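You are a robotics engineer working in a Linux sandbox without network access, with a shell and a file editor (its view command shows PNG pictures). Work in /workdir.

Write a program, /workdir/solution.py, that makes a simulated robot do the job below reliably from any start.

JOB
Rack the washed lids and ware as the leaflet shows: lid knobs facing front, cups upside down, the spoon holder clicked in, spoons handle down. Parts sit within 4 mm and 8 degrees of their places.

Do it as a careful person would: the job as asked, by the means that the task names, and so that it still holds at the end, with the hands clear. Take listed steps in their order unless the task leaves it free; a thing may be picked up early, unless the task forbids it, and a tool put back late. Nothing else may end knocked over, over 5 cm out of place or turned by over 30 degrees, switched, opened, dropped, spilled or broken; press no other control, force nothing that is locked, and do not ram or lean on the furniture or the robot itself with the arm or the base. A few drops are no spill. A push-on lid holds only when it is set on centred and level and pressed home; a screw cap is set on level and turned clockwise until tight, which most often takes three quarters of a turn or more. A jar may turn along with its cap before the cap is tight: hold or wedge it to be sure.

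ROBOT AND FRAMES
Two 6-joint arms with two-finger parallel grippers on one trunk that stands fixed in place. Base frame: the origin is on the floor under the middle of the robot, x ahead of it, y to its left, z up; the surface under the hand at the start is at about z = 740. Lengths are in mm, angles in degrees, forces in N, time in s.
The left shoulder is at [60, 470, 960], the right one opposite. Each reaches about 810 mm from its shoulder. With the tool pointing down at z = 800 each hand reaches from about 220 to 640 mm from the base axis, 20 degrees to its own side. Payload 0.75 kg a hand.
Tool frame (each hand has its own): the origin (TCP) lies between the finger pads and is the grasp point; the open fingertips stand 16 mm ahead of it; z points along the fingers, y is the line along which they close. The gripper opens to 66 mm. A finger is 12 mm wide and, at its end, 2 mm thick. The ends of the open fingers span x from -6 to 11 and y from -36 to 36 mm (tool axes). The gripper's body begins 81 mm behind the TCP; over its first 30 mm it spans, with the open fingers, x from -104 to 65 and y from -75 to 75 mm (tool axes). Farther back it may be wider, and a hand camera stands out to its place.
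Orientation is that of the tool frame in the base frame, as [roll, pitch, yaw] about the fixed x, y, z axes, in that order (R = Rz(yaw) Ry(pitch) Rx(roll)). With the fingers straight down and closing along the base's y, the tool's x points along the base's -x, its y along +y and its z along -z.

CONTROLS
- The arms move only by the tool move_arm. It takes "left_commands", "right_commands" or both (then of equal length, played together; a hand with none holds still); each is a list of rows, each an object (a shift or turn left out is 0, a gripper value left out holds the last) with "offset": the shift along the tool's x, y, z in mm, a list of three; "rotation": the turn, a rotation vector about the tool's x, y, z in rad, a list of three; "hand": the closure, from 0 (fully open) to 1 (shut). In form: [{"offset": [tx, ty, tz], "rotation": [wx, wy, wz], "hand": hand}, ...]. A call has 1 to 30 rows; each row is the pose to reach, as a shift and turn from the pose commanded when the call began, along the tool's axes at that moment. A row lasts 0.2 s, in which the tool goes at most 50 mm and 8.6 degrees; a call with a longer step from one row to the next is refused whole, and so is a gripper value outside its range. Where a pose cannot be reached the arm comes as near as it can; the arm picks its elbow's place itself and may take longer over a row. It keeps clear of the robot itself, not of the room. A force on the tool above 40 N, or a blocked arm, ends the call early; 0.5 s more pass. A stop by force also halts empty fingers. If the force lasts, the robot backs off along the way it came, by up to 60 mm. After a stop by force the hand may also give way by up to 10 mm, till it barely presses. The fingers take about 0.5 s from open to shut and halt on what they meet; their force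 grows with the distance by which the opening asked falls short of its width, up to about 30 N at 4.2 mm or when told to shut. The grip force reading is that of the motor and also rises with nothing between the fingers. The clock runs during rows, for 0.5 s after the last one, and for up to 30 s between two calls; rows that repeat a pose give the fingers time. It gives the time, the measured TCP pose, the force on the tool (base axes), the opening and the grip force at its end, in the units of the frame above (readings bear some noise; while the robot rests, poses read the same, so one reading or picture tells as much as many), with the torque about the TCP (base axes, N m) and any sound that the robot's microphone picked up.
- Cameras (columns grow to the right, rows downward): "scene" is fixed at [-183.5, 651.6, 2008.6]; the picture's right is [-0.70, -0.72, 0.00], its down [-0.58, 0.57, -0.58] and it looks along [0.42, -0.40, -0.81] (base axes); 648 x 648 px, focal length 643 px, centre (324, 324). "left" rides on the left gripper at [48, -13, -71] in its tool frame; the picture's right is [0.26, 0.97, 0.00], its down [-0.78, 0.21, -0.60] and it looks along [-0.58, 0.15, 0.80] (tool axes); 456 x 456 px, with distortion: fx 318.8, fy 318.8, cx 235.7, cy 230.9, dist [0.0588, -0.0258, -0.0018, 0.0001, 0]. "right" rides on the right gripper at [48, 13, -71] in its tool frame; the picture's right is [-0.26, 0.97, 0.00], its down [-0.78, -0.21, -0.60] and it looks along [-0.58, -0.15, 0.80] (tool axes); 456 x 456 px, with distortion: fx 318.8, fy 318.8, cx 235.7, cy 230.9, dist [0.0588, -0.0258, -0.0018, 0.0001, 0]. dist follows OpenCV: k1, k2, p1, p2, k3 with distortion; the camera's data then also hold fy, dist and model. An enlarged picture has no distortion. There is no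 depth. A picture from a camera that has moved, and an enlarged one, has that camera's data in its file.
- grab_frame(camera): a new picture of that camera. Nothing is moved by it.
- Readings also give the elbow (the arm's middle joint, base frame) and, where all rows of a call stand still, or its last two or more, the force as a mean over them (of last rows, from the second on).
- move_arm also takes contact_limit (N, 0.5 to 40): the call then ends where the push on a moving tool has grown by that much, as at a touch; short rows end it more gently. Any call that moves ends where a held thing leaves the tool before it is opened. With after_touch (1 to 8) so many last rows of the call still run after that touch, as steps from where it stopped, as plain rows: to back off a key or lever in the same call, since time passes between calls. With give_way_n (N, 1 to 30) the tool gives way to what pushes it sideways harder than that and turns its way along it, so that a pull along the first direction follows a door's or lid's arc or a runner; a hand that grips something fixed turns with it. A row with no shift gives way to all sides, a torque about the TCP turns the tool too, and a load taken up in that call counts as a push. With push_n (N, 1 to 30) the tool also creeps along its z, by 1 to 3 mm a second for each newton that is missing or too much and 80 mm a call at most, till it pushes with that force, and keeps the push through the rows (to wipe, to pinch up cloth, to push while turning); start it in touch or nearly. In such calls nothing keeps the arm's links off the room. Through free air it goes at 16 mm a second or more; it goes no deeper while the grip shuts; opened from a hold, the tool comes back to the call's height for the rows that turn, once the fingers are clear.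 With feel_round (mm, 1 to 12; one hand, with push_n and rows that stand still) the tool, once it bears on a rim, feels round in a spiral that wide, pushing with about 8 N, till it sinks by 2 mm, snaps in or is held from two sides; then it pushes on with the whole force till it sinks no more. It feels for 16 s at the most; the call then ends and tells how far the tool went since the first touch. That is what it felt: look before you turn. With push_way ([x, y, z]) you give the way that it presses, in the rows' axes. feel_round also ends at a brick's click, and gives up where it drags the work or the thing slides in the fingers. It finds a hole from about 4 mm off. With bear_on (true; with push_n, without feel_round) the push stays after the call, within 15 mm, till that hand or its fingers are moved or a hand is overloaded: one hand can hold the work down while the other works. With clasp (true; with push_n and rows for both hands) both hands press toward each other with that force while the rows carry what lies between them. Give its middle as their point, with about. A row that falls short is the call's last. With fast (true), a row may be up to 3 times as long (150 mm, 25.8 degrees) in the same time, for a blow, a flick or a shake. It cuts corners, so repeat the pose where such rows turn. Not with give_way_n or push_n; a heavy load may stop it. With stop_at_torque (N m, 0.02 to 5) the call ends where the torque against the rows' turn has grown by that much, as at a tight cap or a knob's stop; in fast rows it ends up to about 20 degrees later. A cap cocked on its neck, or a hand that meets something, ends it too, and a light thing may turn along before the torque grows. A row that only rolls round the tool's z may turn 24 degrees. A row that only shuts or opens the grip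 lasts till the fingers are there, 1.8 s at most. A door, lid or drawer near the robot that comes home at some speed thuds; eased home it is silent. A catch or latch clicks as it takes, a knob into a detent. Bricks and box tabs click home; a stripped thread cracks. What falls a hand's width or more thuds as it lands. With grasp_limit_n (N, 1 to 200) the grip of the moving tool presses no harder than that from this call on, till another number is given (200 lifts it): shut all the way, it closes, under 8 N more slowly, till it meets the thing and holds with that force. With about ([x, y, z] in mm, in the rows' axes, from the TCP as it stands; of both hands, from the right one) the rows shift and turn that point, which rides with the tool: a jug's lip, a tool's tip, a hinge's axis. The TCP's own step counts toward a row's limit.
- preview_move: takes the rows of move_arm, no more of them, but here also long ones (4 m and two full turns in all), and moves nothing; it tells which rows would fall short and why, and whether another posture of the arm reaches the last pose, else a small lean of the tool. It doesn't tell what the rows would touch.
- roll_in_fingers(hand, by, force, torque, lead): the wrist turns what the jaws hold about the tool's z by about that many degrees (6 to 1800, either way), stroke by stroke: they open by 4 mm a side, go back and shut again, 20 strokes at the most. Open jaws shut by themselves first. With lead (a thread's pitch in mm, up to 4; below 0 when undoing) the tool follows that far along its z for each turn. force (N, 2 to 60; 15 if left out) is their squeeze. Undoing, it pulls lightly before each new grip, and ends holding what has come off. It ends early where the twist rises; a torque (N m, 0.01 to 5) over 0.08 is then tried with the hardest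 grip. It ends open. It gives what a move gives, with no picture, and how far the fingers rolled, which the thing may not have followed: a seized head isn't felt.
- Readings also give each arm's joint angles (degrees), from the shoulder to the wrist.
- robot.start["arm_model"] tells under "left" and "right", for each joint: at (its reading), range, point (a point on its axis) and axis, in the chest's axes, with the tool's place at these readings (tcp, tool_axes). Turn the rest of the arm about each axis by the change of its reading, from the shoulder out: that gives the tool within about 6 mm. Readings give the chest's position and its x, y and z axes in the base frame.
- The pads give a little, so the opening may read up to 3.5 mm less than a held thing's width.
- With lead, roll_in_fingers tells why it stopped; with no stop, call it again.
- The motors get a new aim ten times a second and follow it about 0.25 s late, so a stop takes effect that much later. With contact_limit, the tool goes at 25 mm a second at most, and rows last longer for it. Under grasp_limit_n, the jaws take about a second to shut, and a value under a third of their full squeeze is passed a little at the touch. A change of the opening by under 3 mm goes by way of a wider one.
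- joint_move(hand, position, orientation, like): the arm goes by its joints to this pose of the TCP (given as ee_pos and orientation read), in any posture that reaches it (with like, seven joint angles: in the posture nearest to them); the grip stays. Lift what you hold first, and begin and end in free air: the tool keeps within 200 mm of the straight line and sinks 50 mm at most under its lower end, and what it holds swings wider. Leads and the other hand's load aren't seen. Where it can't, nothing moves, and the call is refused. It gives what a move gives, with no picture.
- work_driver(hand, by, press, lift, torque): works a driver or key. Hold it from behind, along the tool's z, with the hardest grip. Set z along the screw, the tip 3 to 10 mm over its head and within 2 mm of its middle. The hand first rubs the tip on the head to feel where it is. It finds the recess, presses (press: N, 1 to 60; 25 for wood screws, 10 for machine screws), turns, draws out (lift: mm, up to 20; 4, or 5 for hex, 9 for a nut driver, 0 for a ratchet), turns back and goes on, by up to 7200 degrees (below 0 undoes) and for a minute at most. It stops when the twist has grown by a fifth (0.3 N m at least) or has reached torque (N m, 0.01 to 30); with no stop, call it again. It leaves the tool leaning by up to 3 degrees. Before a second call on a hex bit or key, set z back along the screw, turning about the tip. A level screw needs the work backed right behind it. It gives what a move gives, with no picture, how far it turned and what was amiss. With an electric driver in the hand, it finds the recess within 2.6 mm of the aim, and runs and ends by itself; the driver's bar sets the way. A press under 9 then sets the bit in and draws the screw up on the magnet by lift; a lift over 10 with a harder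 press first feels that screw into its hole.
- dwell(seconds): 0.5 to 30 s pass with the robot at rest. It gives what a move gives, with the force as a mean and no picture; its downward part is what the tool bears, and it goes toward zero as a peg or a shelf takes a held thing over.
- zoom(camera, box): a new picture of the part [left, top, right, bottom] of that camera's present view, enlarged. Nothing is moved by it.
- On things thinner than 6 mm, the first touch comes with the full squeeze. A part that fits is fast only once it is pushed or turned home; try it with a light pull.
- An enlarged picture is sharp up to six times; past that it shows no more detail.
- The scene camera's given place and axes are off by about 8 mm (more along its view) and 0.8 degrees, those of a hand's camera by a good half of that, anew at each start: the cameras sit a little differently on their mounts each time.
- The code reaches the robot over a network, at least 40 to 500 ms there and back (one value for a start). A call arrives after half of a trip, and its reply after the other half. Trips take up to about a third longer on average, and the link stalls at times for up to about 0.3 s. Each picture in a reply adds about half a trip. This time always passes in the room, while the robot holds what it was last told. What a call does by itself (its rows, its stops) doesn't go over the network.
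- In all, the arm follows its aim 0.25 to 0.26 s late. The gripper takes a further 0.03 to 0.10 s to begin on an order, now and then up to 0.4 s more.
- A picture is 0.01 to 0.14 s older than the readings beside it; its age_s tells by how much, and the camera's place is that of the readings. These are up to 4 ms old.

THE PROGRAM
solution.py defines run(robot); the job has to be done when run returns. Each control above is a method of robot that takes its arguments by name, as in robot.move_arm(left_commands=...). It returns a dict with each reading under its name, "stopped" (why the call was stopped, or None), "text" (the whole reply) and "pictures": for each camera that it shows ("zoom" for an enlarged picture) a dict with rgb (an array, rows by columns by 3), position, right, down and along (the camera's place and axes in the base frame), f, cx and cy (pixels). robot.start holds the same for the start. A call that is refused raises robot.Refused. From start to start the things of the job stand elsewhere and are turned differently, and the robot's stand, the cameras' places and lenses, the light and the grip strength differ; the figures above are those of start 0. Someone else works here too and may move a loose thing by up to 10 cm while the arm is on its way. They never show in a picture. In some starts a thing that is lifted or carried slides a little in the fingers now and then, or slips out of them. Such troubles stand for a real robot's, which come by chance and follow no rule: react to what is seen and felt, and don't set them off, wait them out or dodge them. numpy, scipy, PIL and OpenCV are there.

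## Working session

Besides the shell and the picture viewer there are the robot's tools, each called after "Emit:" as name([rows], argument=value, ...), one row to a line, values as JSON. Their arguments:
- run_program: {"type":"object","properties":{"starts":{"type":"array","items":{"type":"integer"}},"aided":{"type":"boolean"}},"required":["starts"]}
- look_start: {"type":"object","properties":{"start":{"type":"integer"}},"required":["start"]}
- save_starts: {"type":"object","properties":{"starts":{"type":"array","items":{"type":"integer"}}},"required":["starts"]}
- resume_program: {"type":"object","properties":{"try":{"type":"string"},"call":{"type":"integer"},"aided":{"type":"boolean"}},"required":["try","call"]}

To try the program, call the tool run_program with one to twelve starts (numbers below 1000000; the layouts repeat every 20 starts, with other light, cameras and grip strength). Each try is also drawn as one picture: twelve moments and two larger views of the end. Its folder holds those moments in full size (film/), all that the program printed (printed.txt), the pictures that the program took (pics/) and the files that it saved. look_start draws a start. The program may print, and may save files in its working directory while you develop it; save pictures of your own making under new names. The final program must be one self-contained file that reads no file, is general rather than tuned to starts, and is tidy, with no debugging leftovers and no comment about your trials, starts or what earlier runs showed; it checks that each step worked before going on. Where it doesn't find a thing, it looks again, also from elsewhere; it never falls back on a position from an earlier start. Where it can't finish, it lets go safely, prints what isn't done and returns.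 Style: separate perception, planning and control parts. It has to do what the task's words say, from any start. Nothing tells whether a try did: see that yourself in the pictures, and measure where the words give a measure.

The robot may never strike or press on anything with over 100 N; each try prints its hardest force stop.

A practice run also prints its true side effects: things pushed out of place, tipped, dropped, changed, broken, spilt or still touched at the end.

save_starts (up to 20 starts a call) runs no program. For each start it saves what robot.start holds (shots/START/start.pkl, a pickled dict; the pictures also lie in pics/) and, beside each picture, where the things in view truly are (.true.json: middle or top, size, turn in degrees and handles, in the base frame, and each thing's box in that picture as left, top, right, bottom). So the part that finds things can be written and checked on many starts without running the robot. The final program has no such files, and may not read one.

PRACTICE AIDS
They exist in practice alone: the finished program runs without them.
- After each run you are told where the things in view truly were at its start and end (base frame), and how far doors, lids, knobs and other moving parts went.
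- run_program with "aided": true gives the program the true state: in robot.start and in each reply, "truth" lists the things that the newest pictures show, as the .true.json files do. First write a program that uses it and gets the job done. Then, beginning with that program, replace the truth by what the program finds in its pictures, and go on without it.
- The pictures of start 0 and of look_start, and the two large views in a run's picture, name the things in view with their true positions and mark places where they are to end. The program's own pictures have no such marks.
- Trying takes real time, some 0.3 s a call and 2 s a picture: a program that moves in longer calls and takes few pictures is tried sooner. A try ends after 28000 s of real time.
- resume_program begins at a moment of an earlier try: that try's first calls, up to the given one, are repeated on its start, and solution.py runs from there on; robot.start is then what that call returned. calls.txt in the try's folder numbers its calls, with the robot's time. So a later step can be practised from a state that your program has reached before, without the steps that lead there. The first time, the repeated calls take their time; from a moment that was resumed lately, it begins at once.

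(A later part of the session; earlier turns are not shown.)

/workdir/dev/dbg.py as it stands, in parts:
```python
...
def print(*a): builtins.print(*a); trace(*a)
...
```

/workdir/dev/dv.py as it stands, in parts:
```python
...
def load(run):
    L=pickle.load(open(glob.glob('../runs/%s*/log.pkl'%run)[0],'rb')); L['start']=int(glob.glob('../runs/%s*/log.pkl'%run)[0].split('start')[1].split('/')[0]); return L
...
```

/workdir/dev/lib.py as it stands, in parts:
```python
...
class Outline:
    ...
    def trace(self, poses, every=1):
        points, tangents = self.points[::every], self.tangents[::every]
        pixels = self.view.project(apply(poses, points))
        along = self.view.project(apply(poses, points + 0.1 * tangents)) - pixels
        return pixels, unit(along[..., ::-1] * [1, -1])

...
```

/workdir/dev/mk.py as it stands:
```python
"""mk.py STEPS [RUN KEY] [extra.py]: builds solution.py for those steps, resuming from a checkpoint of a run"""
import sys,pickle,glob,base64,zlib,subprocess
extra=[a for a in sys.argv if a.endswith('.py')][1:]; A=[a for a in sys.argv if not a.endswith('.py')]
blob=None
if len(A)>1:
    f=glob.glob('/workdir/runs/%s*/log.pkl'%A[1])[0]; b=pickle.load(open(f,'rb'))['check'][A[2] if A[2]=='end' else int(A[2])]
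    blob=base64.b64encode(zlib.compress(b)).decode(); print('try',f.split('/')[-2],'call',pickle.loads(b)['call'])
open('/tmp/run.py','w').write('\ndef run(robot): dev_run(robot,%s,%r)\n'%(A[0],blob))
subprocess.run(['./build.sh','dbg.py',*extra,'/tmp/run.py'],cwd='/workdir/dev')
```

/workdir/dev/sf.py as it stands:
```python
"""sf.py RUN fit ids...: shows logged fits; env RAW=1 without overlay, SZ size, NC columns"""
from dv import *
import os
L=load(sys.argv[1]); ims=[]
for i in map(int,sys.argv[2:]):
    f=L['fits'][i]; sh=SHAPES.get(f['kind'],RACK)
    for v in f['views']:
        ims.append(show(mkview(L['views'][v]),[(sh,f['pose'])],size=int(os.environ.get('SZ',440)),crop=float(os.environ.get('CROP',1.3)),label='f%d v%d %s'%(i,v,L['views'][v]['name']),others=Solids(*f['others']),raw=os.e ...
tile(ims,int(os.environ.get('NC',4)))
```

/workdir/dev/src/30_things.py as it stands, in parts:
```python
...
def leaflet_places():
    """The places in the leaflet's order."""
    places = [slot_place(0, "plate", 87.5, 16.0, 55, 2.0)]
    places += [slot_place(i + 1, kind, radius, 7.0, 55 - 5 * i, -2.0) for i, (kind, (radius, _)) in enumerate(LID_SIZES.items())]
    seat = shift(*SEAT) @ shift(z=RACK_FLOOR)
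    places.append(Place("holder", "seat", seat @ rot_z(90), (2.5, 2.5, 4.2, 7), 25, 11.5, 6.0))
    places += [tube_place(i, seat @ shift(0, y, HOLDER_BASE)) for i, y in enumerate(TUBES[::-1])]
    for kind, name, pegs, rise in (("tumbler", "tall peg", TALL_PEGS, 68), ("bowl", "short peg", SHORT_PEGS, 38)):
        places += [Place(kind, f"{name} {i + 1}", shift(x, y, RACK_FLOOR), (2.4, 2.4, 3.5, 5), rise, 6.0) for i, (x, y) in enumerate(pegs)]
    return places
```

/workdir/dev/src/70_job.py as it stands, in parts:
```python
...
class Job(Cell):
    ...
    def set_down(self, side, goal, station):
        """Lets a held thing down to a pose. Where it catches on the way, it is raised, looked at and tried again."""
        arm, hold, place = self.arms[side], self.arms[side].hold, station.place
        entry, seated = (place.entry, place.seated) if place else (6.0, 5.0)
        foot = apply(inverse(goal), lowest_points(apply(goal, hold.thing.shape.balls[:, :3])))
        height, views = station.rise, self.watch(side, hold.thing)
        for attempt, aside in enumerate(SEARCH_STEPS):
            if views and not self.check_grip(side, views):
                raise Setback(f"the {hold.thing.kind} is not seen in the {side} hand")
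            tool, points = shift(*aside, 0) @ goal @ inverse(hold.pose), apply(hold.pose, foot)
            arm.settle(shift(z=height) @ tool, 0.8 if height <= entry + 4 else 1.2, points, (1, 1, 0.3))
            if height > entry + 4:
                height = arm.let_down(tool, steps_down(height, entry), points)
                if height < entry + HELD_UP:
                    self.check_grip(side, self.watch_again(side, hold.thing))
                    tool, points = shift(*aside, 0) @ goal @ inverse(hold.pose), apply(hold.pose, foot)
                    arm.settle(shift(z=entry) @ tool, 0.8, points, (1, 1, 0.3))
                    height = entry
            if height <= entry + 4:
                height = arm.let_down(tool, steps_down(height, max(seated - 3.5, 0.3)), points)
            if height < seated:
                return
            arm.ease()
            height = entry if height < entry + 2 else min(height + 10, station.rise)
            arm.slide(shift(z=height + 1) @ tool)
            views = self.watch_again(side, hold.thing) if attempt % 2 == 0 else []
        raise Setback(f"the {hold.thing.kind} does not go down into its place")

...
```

Emit:
resume_program(try="020_start3", call=249, aided=true)

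```text
start 3: the program ran to its end; ended at 812 s after 272 calls; force stops 0; side effects: rack holder is still touched; picture: runs/027_start3/film.png
truly, at the start (base frame, mm): draining rack middle [520.0, -50.0, 786.0], turned -90.0 degrees; side plate middle [636.0, -369.0, 752.0], turned -90.0 degrees; large pot lid middle [638.0, 267.0, 771.0], turned -90.0 degrees; medium pot lid middle [450.0, 257.0, 770.0], turned -90.0 degrees; small pot lid middle [440.0, 425.0, 769.0], turned -90.0 degrees; tea tumbler middle [685.0, 405.0, 786.0], turned -90.0 degrees; tea tumbler middle [573.0, 531.0, 782.0], turned 102.0 degrees; tea tumbler middle [545.0, 395.0, 786.0], turned -90.0 degrees; chutney bowl middle [423.0, -568.0, 761.0], turned -176.0 degrees; chutney bowl middle [672.0, -652.0, 757.0], turned -111.0 degrees; dessert spoon middle [400.0, -356.0, 754.0], turned -90.0 degrees; dessert spoon middle [443.0, -356.0, 754.0], turned -90.0 degrees; dessert spoon middle [486.0, -356.0, 754.0], turned -90.0 degrees; dessert spoon middle [529.0, -356.0, 754.0], turned -90.0 degrees; spoon holder middle [640.0, -535.0, 777.0], turned 0.0 degrees; red tray middle [550.0, 335.0, 745.0], turned -90.0 degrees
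truly, at the end (base frame, mm): draining rack middle [520.0, -50.0, 786.0], turned -90.0 degrees; side plate middle [638.0, 39.0, 846.0], turned 89.0 degrees; large pot lid middle [530.0, 43.0, 836.0], turned 86.0 degrees; medium pot lid middle [476.0, 38.0, 827.0], turned -90.0 degrees; small pot lid middle [412.0, 38.0, 812.0], turned -90.0 degrees; tea tumbler middle [685.0, 405.0, 786.0], turned -90.0 degrees; tea tumbler middle [573.0, 531.0, 782.0], turned 102.0 degrees; tea tumbler middle [545.0, 395.0, 786.0], turned -90.0 degrees; chutney bowl middle [423.0, -568.0, 761.0], turned -176.0 degrees; chutney bowl middle [672.0, -652.0, 757.0], turned -111.0 degrees; dessert spoon middle [443.0, -356.0, 754.0], turned -90.0 degrees; dessert spoon middle [529.0, -356.0, 754.0], turned -90.0 degrees; spoon holder middle [636.0, -149.0, 797.0], turned 90.0 degrees; leaflet middle [795.0, -50.0, 873.0], turned -90.0 degrees; orange tray middle [550.0, -435.0, 747.0], turned -90.0 degrees
    CHECK[i]=snapshot(job); trace('STEP',i,PLACES[i].kind,'call',CALLS[0]); job.fill(PLACES[i])
                                                                            ~~~~~~~~^^^^^^^^^^^
  File "solution.py", line 1917, in <lambda>
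    old=getattr(cls,name); setattr(cls,name,lambda *a,**k:f(old,*a,**k))
                                                          ~^^^^^^^^^^^^
  File "solution.py", line 1990, in _
    old(self,place); t=[t for t in self.room.things if t.place is place]
    ~~~^^^^^^^^^^^^
  File "solution.py", line 1900, in fill
    self.move_on(thing)
    ~~~~~~~~~~~~^^^^^^^
  File "solution.py", line 1889, in move_on
    self.set_down(side, goal, end)
    ~~~~~~~~~~~~~^^^^^^^^^^^^^^^^^
  File "solution.py", line 1842, in set_down
    raise Setback(f"the {hold.thing.kind} does not go down into its place")
<run_path>.Setback: the holder does not go down into its place

cpu 30
```

```bash
cd /workdir/dev; cut -c1-200 ../runs/027_start3/trace.txt | head -90
```

```text
STEP 4 holder call 249
  fit#0 holder [0, 1] sup 0.93 [90 95] seen 1.7 tw [ 0.3  0.3 -0.7 -0.1  0.1 -0. ]
  fit#1 holder [2, 0, 1] sup 0.91 [83 92 95] seen 2.4 tw [-0.5 -0.6  0.8 -0.1  0.  -0. ]
  settle [-2.2  0.3  4.5] -> [ 0.2 -0.2  0.2] 2 calls
  shut: width 22.3 force 31.1 az -25 el 60 [ -2.  35.  95. -28.  24.  45.]
  fit#2 holder [3, 4] sup 0.89 [75 95] seen 1.2 tw [-0.4 -0.2  0.6 -0.5  0.6  0.5]
  fit#3 holder [5, 6] sup 0.92 [84 95] seen 1.3 tw [ 0.1  0.  -0.3 -0.1 -0.5  0.1]
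  settle [ 0.1 -0.7 -0.5] -> [ 0.1 -0.7 -0.5] 0 calls
  down 20:(-0.0 -0.3 -1.3|1) 16:(-0.6 -0.2 -1.3|3) 11:(-0.6 -0.0 -1.2|4)
  fit#4 holder [7, 8] sup 0.92 [89 92] seen 1.3 tw [ 0.6 -0.1 -0.5  0.3  0.2  0.1]
  settle [-0.8 -1.6 -1.2] -> [ 0.2  0.3 -1.4] 2 calls
  down 7:(1.6 0.2 2.7|7) 2:(3.0 1.3 7.6|8)
  fit#5 holder [9, 10] sup 0.91 [88 92] seen 1.3 tw [ 0.1 -0.  -0.2  0.  -0.5  0.2]
  settle [-1.  -0.5 -0.7] -> [ 0.5 -0.4  0.2] 1 calls
  down 7:(-0.9 -0.1 0.8|4) 2:(0.7 0.1 3.8|7)
  settle [2.4 0.9 3.2] -> [-0.1  0.5  0.5] 2 calls
  down 7:(0.5 -0.0 1.4|6) 2:(0.5 0.2 4.0|9)
  fit#6 holder [11, 12] sup 0.92 [88 94] seen 1.3 tw [ 0.1  0.1  0.   0.1 -0.4  0.1]
  settle [-2.5 -0.9 -0.7] -> [-0.1  0.  -0.1] 2 calls
  down 7:(1.3 -0.6 2.6|8) 2:(1.8 -0.5 7.3|10)
  settle [-0.1 -1.  -0.1] -> [-0.6  0.9  0.4] 9 calls
  down 7:(-1.1 1.5 1.9|5) 2:(0.3 1.4 2.9|5)
  fit#7 holder [13, 14, 15] sup 0.88 [85 84 92] seen 2.2 tw [ 1.4  0.2 -0.9 -0.2 -3.7 -0.3]
  fit#8 holder [16, 17] sup 0.91 [87 93] seen 1.6 tw [-0.5 -0.3 -0.  -0.1  0.3  0. ]
  fit#9 holder [18, 16, 17] sup 0.91 [92 87 93] seen 2.3 tw [ 0.1  0.3  0.1 -0.   0.  -0. ]
  settle [-1.1 -2.7  5.4] -> [ 0.2 -0.4 -0.2] 7 calls
  shut: width 22.6 force 31.0 az 68 el 57 [ 17.  58.  50.  32.  54. 117.]
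  fit#10 holder [19, 20] sup 0.93 [97 90] seen 1.3 tw [ 1.1 -0.1 -0.1  0.3 -0.2  0. ]
  fit#11 holder [21, 22, 23] sup 0.89 [96 89 84] seen 2.2 tw [ 0.  -0.1  0.2  0.   0.  -0. ]
  settle [ 0.2 -1.5 -0.6] -> [ 0.2 -0.8 -1.2] 1 calls
  down 20:(-1.7 -1.2 -0.8|4) 16:(-0.4 -1.1 -1.5|3) 11:(-0.2 -0.6 -1.1|3)
  fit#12 holder [24, 25] sup 0.89 [97 83] seen 1.4 tw [-0.1 -0.   0.1 -0.1  0.   0.1]
  settle [-0.1 -1.1 -1.6] -> [ 0.2  0.3 -0.4] 4 calls
  down 7:(1.5 -0.0 2.6|6) 2:(3.7 1.0 7.5|9)
  fit#13 holder [26, 27] sup 0.90 [96 85] seen 1.4 tw [ 0.  -0.  -0.1 -0.1 -0.2  0.2]
  settle [-0.  -1.9 -0.3] -> [-0.2 -0.1 -1.5] 6 calls
  down 7:(1.0 -0.2 3.1|3) 2:(2.1 0.5 7.1|7)
  settle [-1.3  0.5 -2.2] -> [-0.4 -0.3 -0.8] 9 calls
  down 7:(-0.6 0.2 2.7|5) 2:(0.4 0.5 4.4|6)
  fit#14 holder [28, 29] sup 0.90 [97 84] seen 1.4 tw [ 0.2  0.  -0.2 -0.2 -0.2  0.5]
  settle [-1.  -0.3  1. ] -> [-0.   0.6  0.7] 1 calls
  down 7:(1.1 0.2 2.7|5) 2:(2.1 0.7 7.4|10)
  settle [ 1.2 -1.1 -0.2] -> [-0.6 -0.1 -1.2] 10 calls
  down 7:(-0.6 -0.4 0.7|6) 2:(0.6 -0.3 3.4|8)
  fit#15 holder [30, 31, 32] sup 0.92 [92 89 93] seen 2.3 tw [-0.8  0.4 -0.2  0.3  0.1 -0.1]
  fit#16 holder [33, 34] sup 0.88 [89 88] seen 1.7 tw [ 0.2 -0.8 -0.1 -0.1  0.   0.2]
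  fit#17 holder [35, 33, 34] sup 0.87 [85 88 87] seen 2.3 tw [-0.   0.3  0.1 -0.1  0.  -0. ]
  settle [-0.6 -2.2  4.3] -> [ 0.8  0.4 -0. ] 2 calls
  shut: width 22.6 force 30.9 az 66 el 60 [ 18.  58.  47.  26.  56. 121.]
  fit#18 holder [36, 37] sup 0.94 [98 91] seen 1.3 tw [ 0.2 -0.1 -0.   0.3 -0.5  1.2]
  fit#19 holder [38, 39, 40] sup 0.89 [98 89 83] seen 2.2 tw [ 0.4  0.1 -0.6  0.   0.1 -0. ]
  settle [ 0.  -1.2  0.2] -> [0.1 1.  1.6] 4 calls
  down 20:(-1.7 -0.4 0.6|3) 16:(0.4 1.6 3.0|3) 11:(-0.5 1.1 0.1|4)
  fit#20 holder [41, 42] sup 0.90 [96 85] seen 1.4 tw [-0.4 -0.2  0.9 -0.2 -0.  -0. ]
  settle [-0.1  0.3 -1.4] -> [-0.1  0.3 -1.4] 0 calls
  down 7:(0.3 0.6 1.6|4) 2:(0.4 0.3 4.3|8)
  fit#21 holder [43, 44] sup 0.88 [95 82] seen 1.4 tw [-0.  -0.  -0.1  0.   0.   0.1]
  settle [-1.1 -0.6 -0.6] -> [-0.  -0.6 -0.1] 1 calls
  down 7:(0.2 0.3 1.5|4) 2:(0.5 0.3 4.3|8)
  settle [-0.9  0.5 -2.1] -> [ 0.5 -0.2  0.8] 5 calls
  down 7:(0.1 0.1 2.2|3) 2:(1.2 0.3 4.2|6)
  fit#22 holder [45, 46] sup 0.90 [96 85] seen 1.3 tw [ 0.   0.  -0.1 -0.2  0.3  0.1]
  settle [-2.2 -0.5 -1.5] -> [-0.1 -0.1 -0.5] 2 calls
  down 7:(1.2 -0.3 3.0|7) 2:(2.4 0.4 7.3|10)
  settle [-0.4 -0.9 -0.6] -> [-0.1 -0.1 -0.6] 4 calls
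  down 7:(-0.2 -0.5 0.9|4) 2:(1.2 -0.3 4.0|7)
  fit#23 holder [47, 48] sup 0.89 [95 84] seen 1.4 tw [-0.1 -0.1  0.  -0.   0.2  0.1]
  settle [0.2 0.6 0.2] -> [0.2 0.6 0.2] 0 calls
  down 7:(-1.0 0.5 0.8|6) 2:(-0.0 0.9 3.8|6)
  settle [ 0.7 -1.4 -0.4] -> [ 0.7 -0.4 -0.3] 9 calls
  down 7:(0.6 -0.8 0.7|6) 2:(1.3 -1.2 3.5|8)
  fit#24 holder [49, 50] sup 0.90 [98 84] seen 1.3 tw [ 0.   0.  -0.2 -0.1  0.7  0.1]
  settle [-2.5  0.6  0.5] -> [-0.3 -0.6 -0.7] 1 calls
  down 7:(0.5 0.6 2.8|4) 2:(2.1 1.2 7.2|10)
  settle [ 0.1  0.9 -1.3] -> [-0.2  0.1 -0.5] 7 calls
  down 7:(0.2 0.9 1.5|4) 2:(1.3 1.0 4.4|8)
  fit#25 holder [51, 52] sup 0.91 [97 85] seen 1.3 tw [-0.1  0.   0.  -0.2  0.3  0.1]
  settle [-3.3 -1.1 -0.7] -> [-0.1 -0.1 -0.2] 2 calls
  down 7:(0.4 0.5 2.7|7) 2:(1.9 0.4 7.2|11)
    CHECK[i]=snapshot(job); trace('STEP',i,PLACES[i].kind,'call',CALLS[0]); job.fill(PLACES[i])
                                                                            ~~~~~~~~^^^^^^^^^^^
  File "solution.py", line 1917, in <lambda>
    old=getattr(cls,name); setattr(cls,name,lambda *a,**k:f(old,*a,**k))
                                                          ~^^^^^^^^^^^^
  File "solution.py", line 1990, in _
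    old(self,place); t=[t for t in self.room.things if t.place is place]
    ~~~^^^^^^^^^^^^
  File "solution.py", line 1900, in fill
    self.move_on(thing)
    ~~~~~~~~~~~~^^^^^^^
```

```bash
cd /workdir/dev
sed -i 's/(2.5, 2.5, 4.2, 7), 25, 11.5, 6.0))/(2.5, 2.5, 7.6, 5.5), 25, 11.5, 8.0))/' src/30_things.py; sed -i 's/max(seated - 3.5, 0.3)/max(seated - 4.5, 0.3)/' src/70_job.py; python3 mk.py "range(4,14)" 020 4
```

```text
try 020_start3 call 249
```

Emit:
resume_program(try="020_start3", call=249, aided=true)

```text
start 3: the program ran to its end; ended at 1026 s after 327 calls; force stops 0; side effects: rack cup1 is still touched; picture: runs/028_start3/film.png
truly, at the start (base frame, mm): draining rack middle [520.0, -50.0, 786.0], turned -90.0 degrees; side plate middle [636.0, -369.0, 752.0], turned -90.0 degrees; large pot lid middle [638.0, 267.0, 771.0], turned -90.0 degrees; medium pot lid middle [450.0, 257.0, 770.0], turned -90.0 degrees; small pot lid middle [440.0, 425.0, 769.0], turned -90.0 degrees; tea tumbler middle [685.0, 405.0, 786.0], turned -90.0 degrees; tea tumbler middle [573.0, 531.0, 782.0], turned 102.0 degrees; tea tumbler middle [545.0, 395.0, 786.0], turned -90.0 degrees; chutney bowl middle [423.0, -568.0, 761.0], turned -176.0 degrees; chutney bowl middle [672.0, -652.0, 757.0], turned -111.0 degrees; dessert spoon middle [400.0, -356.0, 754.0], turned -90.0 degrees; dessert spoon middle [443.0, -356.0, 754.0], turned -90.0 degrees; dessert spoon middle [486.0, -356.0, 754.0], turned -90.0 degrees; dessert spoon middle [529.0, -356.0, 754.0], turned -90.0 degrees; spoon holder middle [640.0, -535.0, 777.0], turned 0.0 degrees; red tray middle [550.0, 335.0, 745.0], turned -90.0 degrees
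truly, at the end (base frame, mm): draining rack middle [520.0, -50.0, 786.0], turned -90.0 degrees; side plate middle [637.0, 39.0, 846.0], turned 89.0 degrees; large pot lid middle [516.0, 25.0, 833.0], turned 92.0 degrees; medium pot lid middle [476.0, 38.0, 827.0], turned -90.0 degrees; small pot lid middle [412.0, 38.0, 812.0], turned -90.0 degrees; tea tumbler middle [685.0, 405.0, 786.0], turned -90.0 degrees; tea tumbler middle [406.0, -78.0, 845.0], turned 152.0 degrees; tea tumbler middle [573.0, -102.0, 796.0], turned 94.0 degrees; chutney bowl middle [423.0, -568.0, 761.0], turned -176.0 degrees; chutney bowl middle [672.0, -652.0, 757.0], turned -111.0 degrees; dessert spoon middle [647.0, -94.0, 831.0], turned -2.0 degrees; dessert spoon middle [645.0, -128.0, 832.0], turned 6.0 degrees; dessert spoon middle [645.0, -166.0, 832.0], turned 1.0 degrees; dessert spoon middle [646.0, -202.0, 832.0], turned -3.0 degrees; spoon holder middle [637.0, -148.0, 787.0], turned 90.0 degrees; orange tray middle [550.0, -435.0, 747.0], turned -90.0 degrees
  !! call 317 move_arm heard: snap
  RESULT seat [ 1.5 -0.6  0.4  0.2] 
  RESULT tube 1 [ 8.  -0.4 -2.3 10.5] foot [-4.9  0.1 -1.1] yaw -1
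  RESULT tube 2 [ 7.5  0.6 -1.9  2.4] foot [ 4.6 -0.1 -1.9] yaw 6
  RESULT tube 3 [ 6.7 -0.7 -1.5  3.5] foot [ 2.5 -0.7 -1.4] yaw -2
  RESULT tube 4 [ 7.  -0.9 -1.3  5. ] foot [ 0.9 -0.7 -1. ] yaw -1
  RESULT tall peg 1 [-0.1 -0.5  0.2  0.1] 
un
    CHECK[i]=snapshot(job); trace('STEP',i,PLACES[i].kind,'call',CALLS[0]); job.fill(PLACES[i])
                                                                            ~~~~~~~~^^^^^^^^^^^
  File "solution.py", line 1917, in <lambda>
    old=getattr(cls,name); setattr(cls,name,lambda *a,**k:f(old,*a,**k))
                                                          ~^^^^^^^^^^^^
  File "solution.py", line 1990, in _
    old(self,place); t=[t for t in self.room.things if t.place is place]
    ~~~^^^^^^^^^^^^
  File "solution.py", line 1900, in fill
    self.move_on(thing)
    ~~~~~~~~~~~~^^^^^^^
  File "solution.py", line 1889, in move_on
    self.set_down(side, goal, end)
    ~~~~~~~~~~~~~^^^^^^^^^^^^^^^^^
  File "solution.py", line 1824, in set_down
    raise Setback(f"the {hold.thing.kind} is not seen in the {side} hand")
<run_path>.Setback: the tumbler is not seen in the left hand

cpu 47
```

```bash
cd /workdir/dev
awk '/STEP 5/,/STEP 6/' ../runs/028_start3/trace.txt | cut -c1-220; awk '/STEP 9/,0' ../runs/028_start3/trace.txt | grep -v "settle\|down" | cut -c1-150 | head -40; python3 - <<'E'
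import pickle,glob
L=pickle.load(open(glob.glob('../runs/028*/log.pkl')[0],'rb'))
last={}
for c,T in L['truth']:
    T=T['things'] if isinstance(T,dict) else T
    for t in T:
        if 'large' in t['name']:
            k=t['name']; v=(tuple(t['centre']),t['yaw'],t['tilt'])
            if last.get(k)!=v: print(c,k,v); last[k]=v
E
```

```text
STEP 5 spoon call 324
  fit#8 spoon [17, 18] sup 0.94 [97 90] seen 2.0 tw [ 0.1 -0.1  0.1  0.  -0.2 -0.6]
  fit#9 spoon [19, 17, 18] sup 0.94 [92 97 93] seen 3.0 tw [ 0.5 -0.   0.3 -0.  -0.2  0. ]
  settle [-0.3 -1.4  4.8] -> [ 0.5 -0.1  0.2] 1 calls
  shut: width 25.2 force 31.5 az 90 el 71 [  -0.   26.  119.   32.   39. -117.]
  fit#10 spoon [20, 21] sup 0.92 [94 90] seen 1.8 tw [-2.7 -0.2  0.3  0.5  0.2 -0.5]
  fit#11 spoon [22, 23, 24] sup 0.84 [89 91 75] seen 2.0 tw [ 0.2  0.1 -0.2  0.7  1.4 -0.1]
  settle [ 1.3  0.2 -1.3] -> [ 0.2 -0.3  0.3] 4 calls
  down 60:(-0.1 0.2 1.0|4) 53:(-0.9 -0.7 0.4|3) 45:(-0.3 -0.7 -0.3|4) 38:(-0.5 -0.7 -1.4|4) 30:(0.2 -0.9 -0.3|5) 23:(0.2 -0.4 -1.5|4) 15:(0.4 0.0 -1.6|4) 8:(0.9 0.4 -0.5|4) 0:(-0.2 0.4 -1.0|4)
  fit#12 spoon [25, 26, 27] sup 0.90 [ 87  90 100] seen 1.3 tw [-1.4  2.1 -3.7 -7.5  7.9  2.1]
  RESULT tube 1 [ 8.  -0.4 -2.3 10.5] foot [-4.9  0.1 -1.1] yaw -1
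STEP 6 spoon call 363
STEP 9 tumbler call 473
  fit#28 tumbler [58, 59] sup 0.94 [98 88] seen 2.0 tw [ 0.3  0.  -1.7 -0.   0.1  0. ]
  fit#29 tumbler [60, 58, 59] sup 0.95 [98 98 88] seen 2.8 tw [-0.8 -0.4  1.6 -0.1 -0.1 -0. ]
  shut: width 48.5 force 30.7 az -123 el 60 [  2.  50.  61. -25.  87. 131.]
  fit#30 tumbler [61, 62] sup 0.95 [94 97] seen 1.0 tw [-0.3 -0.1 -0.8  0.9 -0.4  1.6]
  fit#31 tumbler [63, 64] sup 0.91 [92 89] seen 1.5 tw [-0.3 -0.   0.8 -0.9  0.3 -1.5]
  fit#32 tumbler [65, 66] sup 0.90 [88 90] seen 1.5 tw [ 0.6  0.3 -0.1  0.9 -0.1  0.4]
  fit#33 tumbler [67, 68] sup 0.88 [83 92] seen 1.7 tw [ 0.4  1.3  0.  -0.1 -0.  -1.9]
  fit#34 tumbler [69, 70] sup 0.88 [87 88] seen 1.8 tw [ 0.3 -0.3 -0.  -0.  -0.1  0. ]
  fit#35 tumbler [71, 69, 70] sup 0.92 [95 89 88] seen 2.8 tw [ 0.5 -0.1 -0.2  0.  -0.  -0. ]
  shut: width 48.2 force 30.7 az -61 el 60 [ 56.  54.  52. -27.  88. -58.]
  fit#36 tumbler [72] sup 0.94 [93] seen 1.0 tw [-1.3 -0.1 -0.9 -0.6  0.2 -0.3]
  fit#37 tumbler [73, 74, 75] sup 0.86 [88 90 79] seen 2.3 tw [-0.1 -0.1 -0.2 -1.3 -0.2  2.5]
  fit#38 tumbler [76, 77] sup 0.90 [92 84] seen 1.5 tw [ 0.5  0.  -0.3  0.   0.7  0.1]
  fit#39 tumbler [78, 79] sup 0.87 [98 75] seen 2.0 tw [ 0.9  0.9  0.2  0.  -0.3  2.2]
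  RESULT tall peg 1 [-0.1 -0.5  0.2  0.1] 
STEP 10 tumbler call 556
  fit#40 tumbler [80, 81] sup 0.80 [89 70] seen 2.0 tw [-0.4  0.7  0.3 -0.   0.1  0. ]
  fit#41 tumbler [82, 80, 81] sup 0.83 [88 90 72] seen 2.8 tw [ 0.2 -0.3  0.2 -0.  -0.   0. ]
  shut: width 47.5 force 31.1 az -99 el 60 [ 18.  53.  55. -27.  86. 122.]
  fit#42 tumbler [83] sup 0.97 [96] seen 0.7 tw [-0.2  0.   1.1 -0.4 -0.7  0. ]
  fit#43 tumbler [84, 85] sup 0.28 [46 15] seen 1.5 tw [-3.1 -0.2 -0.9  0.3 23.5 -0.3]
  fit#44 tumbler [84, 85] sup 0.45 [68 28] seen 1.6 tw [-11.1   0.1 -10.5  -1.7  14.7   1.3]
un
    CHECK[i]=snapshot(job); trace('STEP',i,PLACES[i].kind,'call',CALLS[0]); job.fill(PLACES[i])
                                                                            ~~~~~~~~^^^^^^^^^^^
  File "solution.py", line 1917, in <lambda>
    old=getattr(cls,name); setattr(cls,name,lambda *a,**k:f(old,*a,**k))
                                                          ~^^^^^^^^^^^^
  File "solution.py", line 1990, in _
    old(self,place); t=[t for t in self.room.things if t.place is place]
    ~~~^^^^^^^^^^^^
  File "solution.py", line 1900, in fill
    self.move_on(thing)
    ~~~~~~~~~~~~^^^^^^^
  File "solution.py", line 1889, in move_on
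    ~~~~~~~~~~~~~^^^^^^^^^^^^^^^^^
    raise Setback(f"the {hold.thing.kind} is not seen in the {side} hand")
<run_path>.Setback: the tumbler is not seen in the left hand

252 large pot lid ((530.0, 44.0, 836.0), 86.0, 106)
291 large pot lid ((530.0, 43.0, 836.0), 86.0, 106)
574 large pot lid ((516.0, 25.0, 833.0), 92.0, 117)
```

```bash
cd /workdir/dev; ls -la --time-style=full-iso ../runs/028_start3 ../runs/027_start3 | awk '{print $7,$9}' | cut -c1-8,19- | tr '\n' ' '; ls -l --time-style=full-iso ../solution.py; RAW=1 NC=3 SZ=450 CROP=2.5 python3 sf.py 028 42 43; python3 - <<'E'
from dv import *
L=load('028')
for m in L['moves']:
    if 566<=m[0]<=580: print(m[0],m[1],len(m[2].get('left_commands',[])),m[3].get('left_ee_pos'),m[3].get('left_width'),m[3].get('left_ft_force'))
for c,T in L['truth']:
    T=T['things'] if isinstance(T,dict) else T
    if c>565: print(c,[(t['centre'],t['tilt']) for t in T if 'tumbler' in t['name'] and t['centre'][2]>800])
E
```

```text
    09:50:21 . 10:34:34 .. 00:00:00 calls.txt 09:50:20 film 00:00:00 film.png 09:49:31 log.pkl 09:49:20 pics 09:49:31 printed.txt 09:40:52 solution.py 09:49:31 trace.txt       10:50:16 . 10:34:34 .. 00:00:00 calls.txt 10:50:16 film 00:00:00 film.png 10:48:56 log.pkl 10:48:54 pics 10:48:56 printed.txt 10:34:34 solution.py 10:48:56 trace.txt -rw-r--r-- 1 agent agent 138234 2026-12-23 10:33:54.730553109 +0000 ../solution.py
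566 move_arm 2 [576.0, 534.7, 830.4] 66.0 [19.5, 6.3, -3.0]
567 move_arm 3 [573.9, 530.5, 819.7] 66.0 [-4.7, -1.0, 3.5]
568 move_arm 2 [574.8, 530.8, 822.8] 66.0 [7.3, 2.1, -7.8]
569 move_arm 1 [575.5, 530.9, 825.6] 47.5 [-1.6, -0.1, -0.1]
570 move_arm 5 [574.4, 531.2, 861.8] 47.5 [3.7, 1.7, -7.4]
571 grab_frame 0 None None None
572 move_arm 30 [466.5, -9.6, 976.1] 46.3 [2.1, -2.2, -3.5]
573 move_arm 14 [417.9, -95.0, 871.8] 46.3 [2.2, -1.8, 3.9]
574 grab_frame 0 None None None
575 move_arm 0 [417.3, -94.6, 869.1] 46.3 [0.5, -0.6, 2.6]
576 zoom 0 None None None
571 [([572.0, 531.0, 821.0], 0)]
574 [([407.0, -78.0, 847.0], 70)]
576 [([406.0, -78.0, 845.0], 71)]
```

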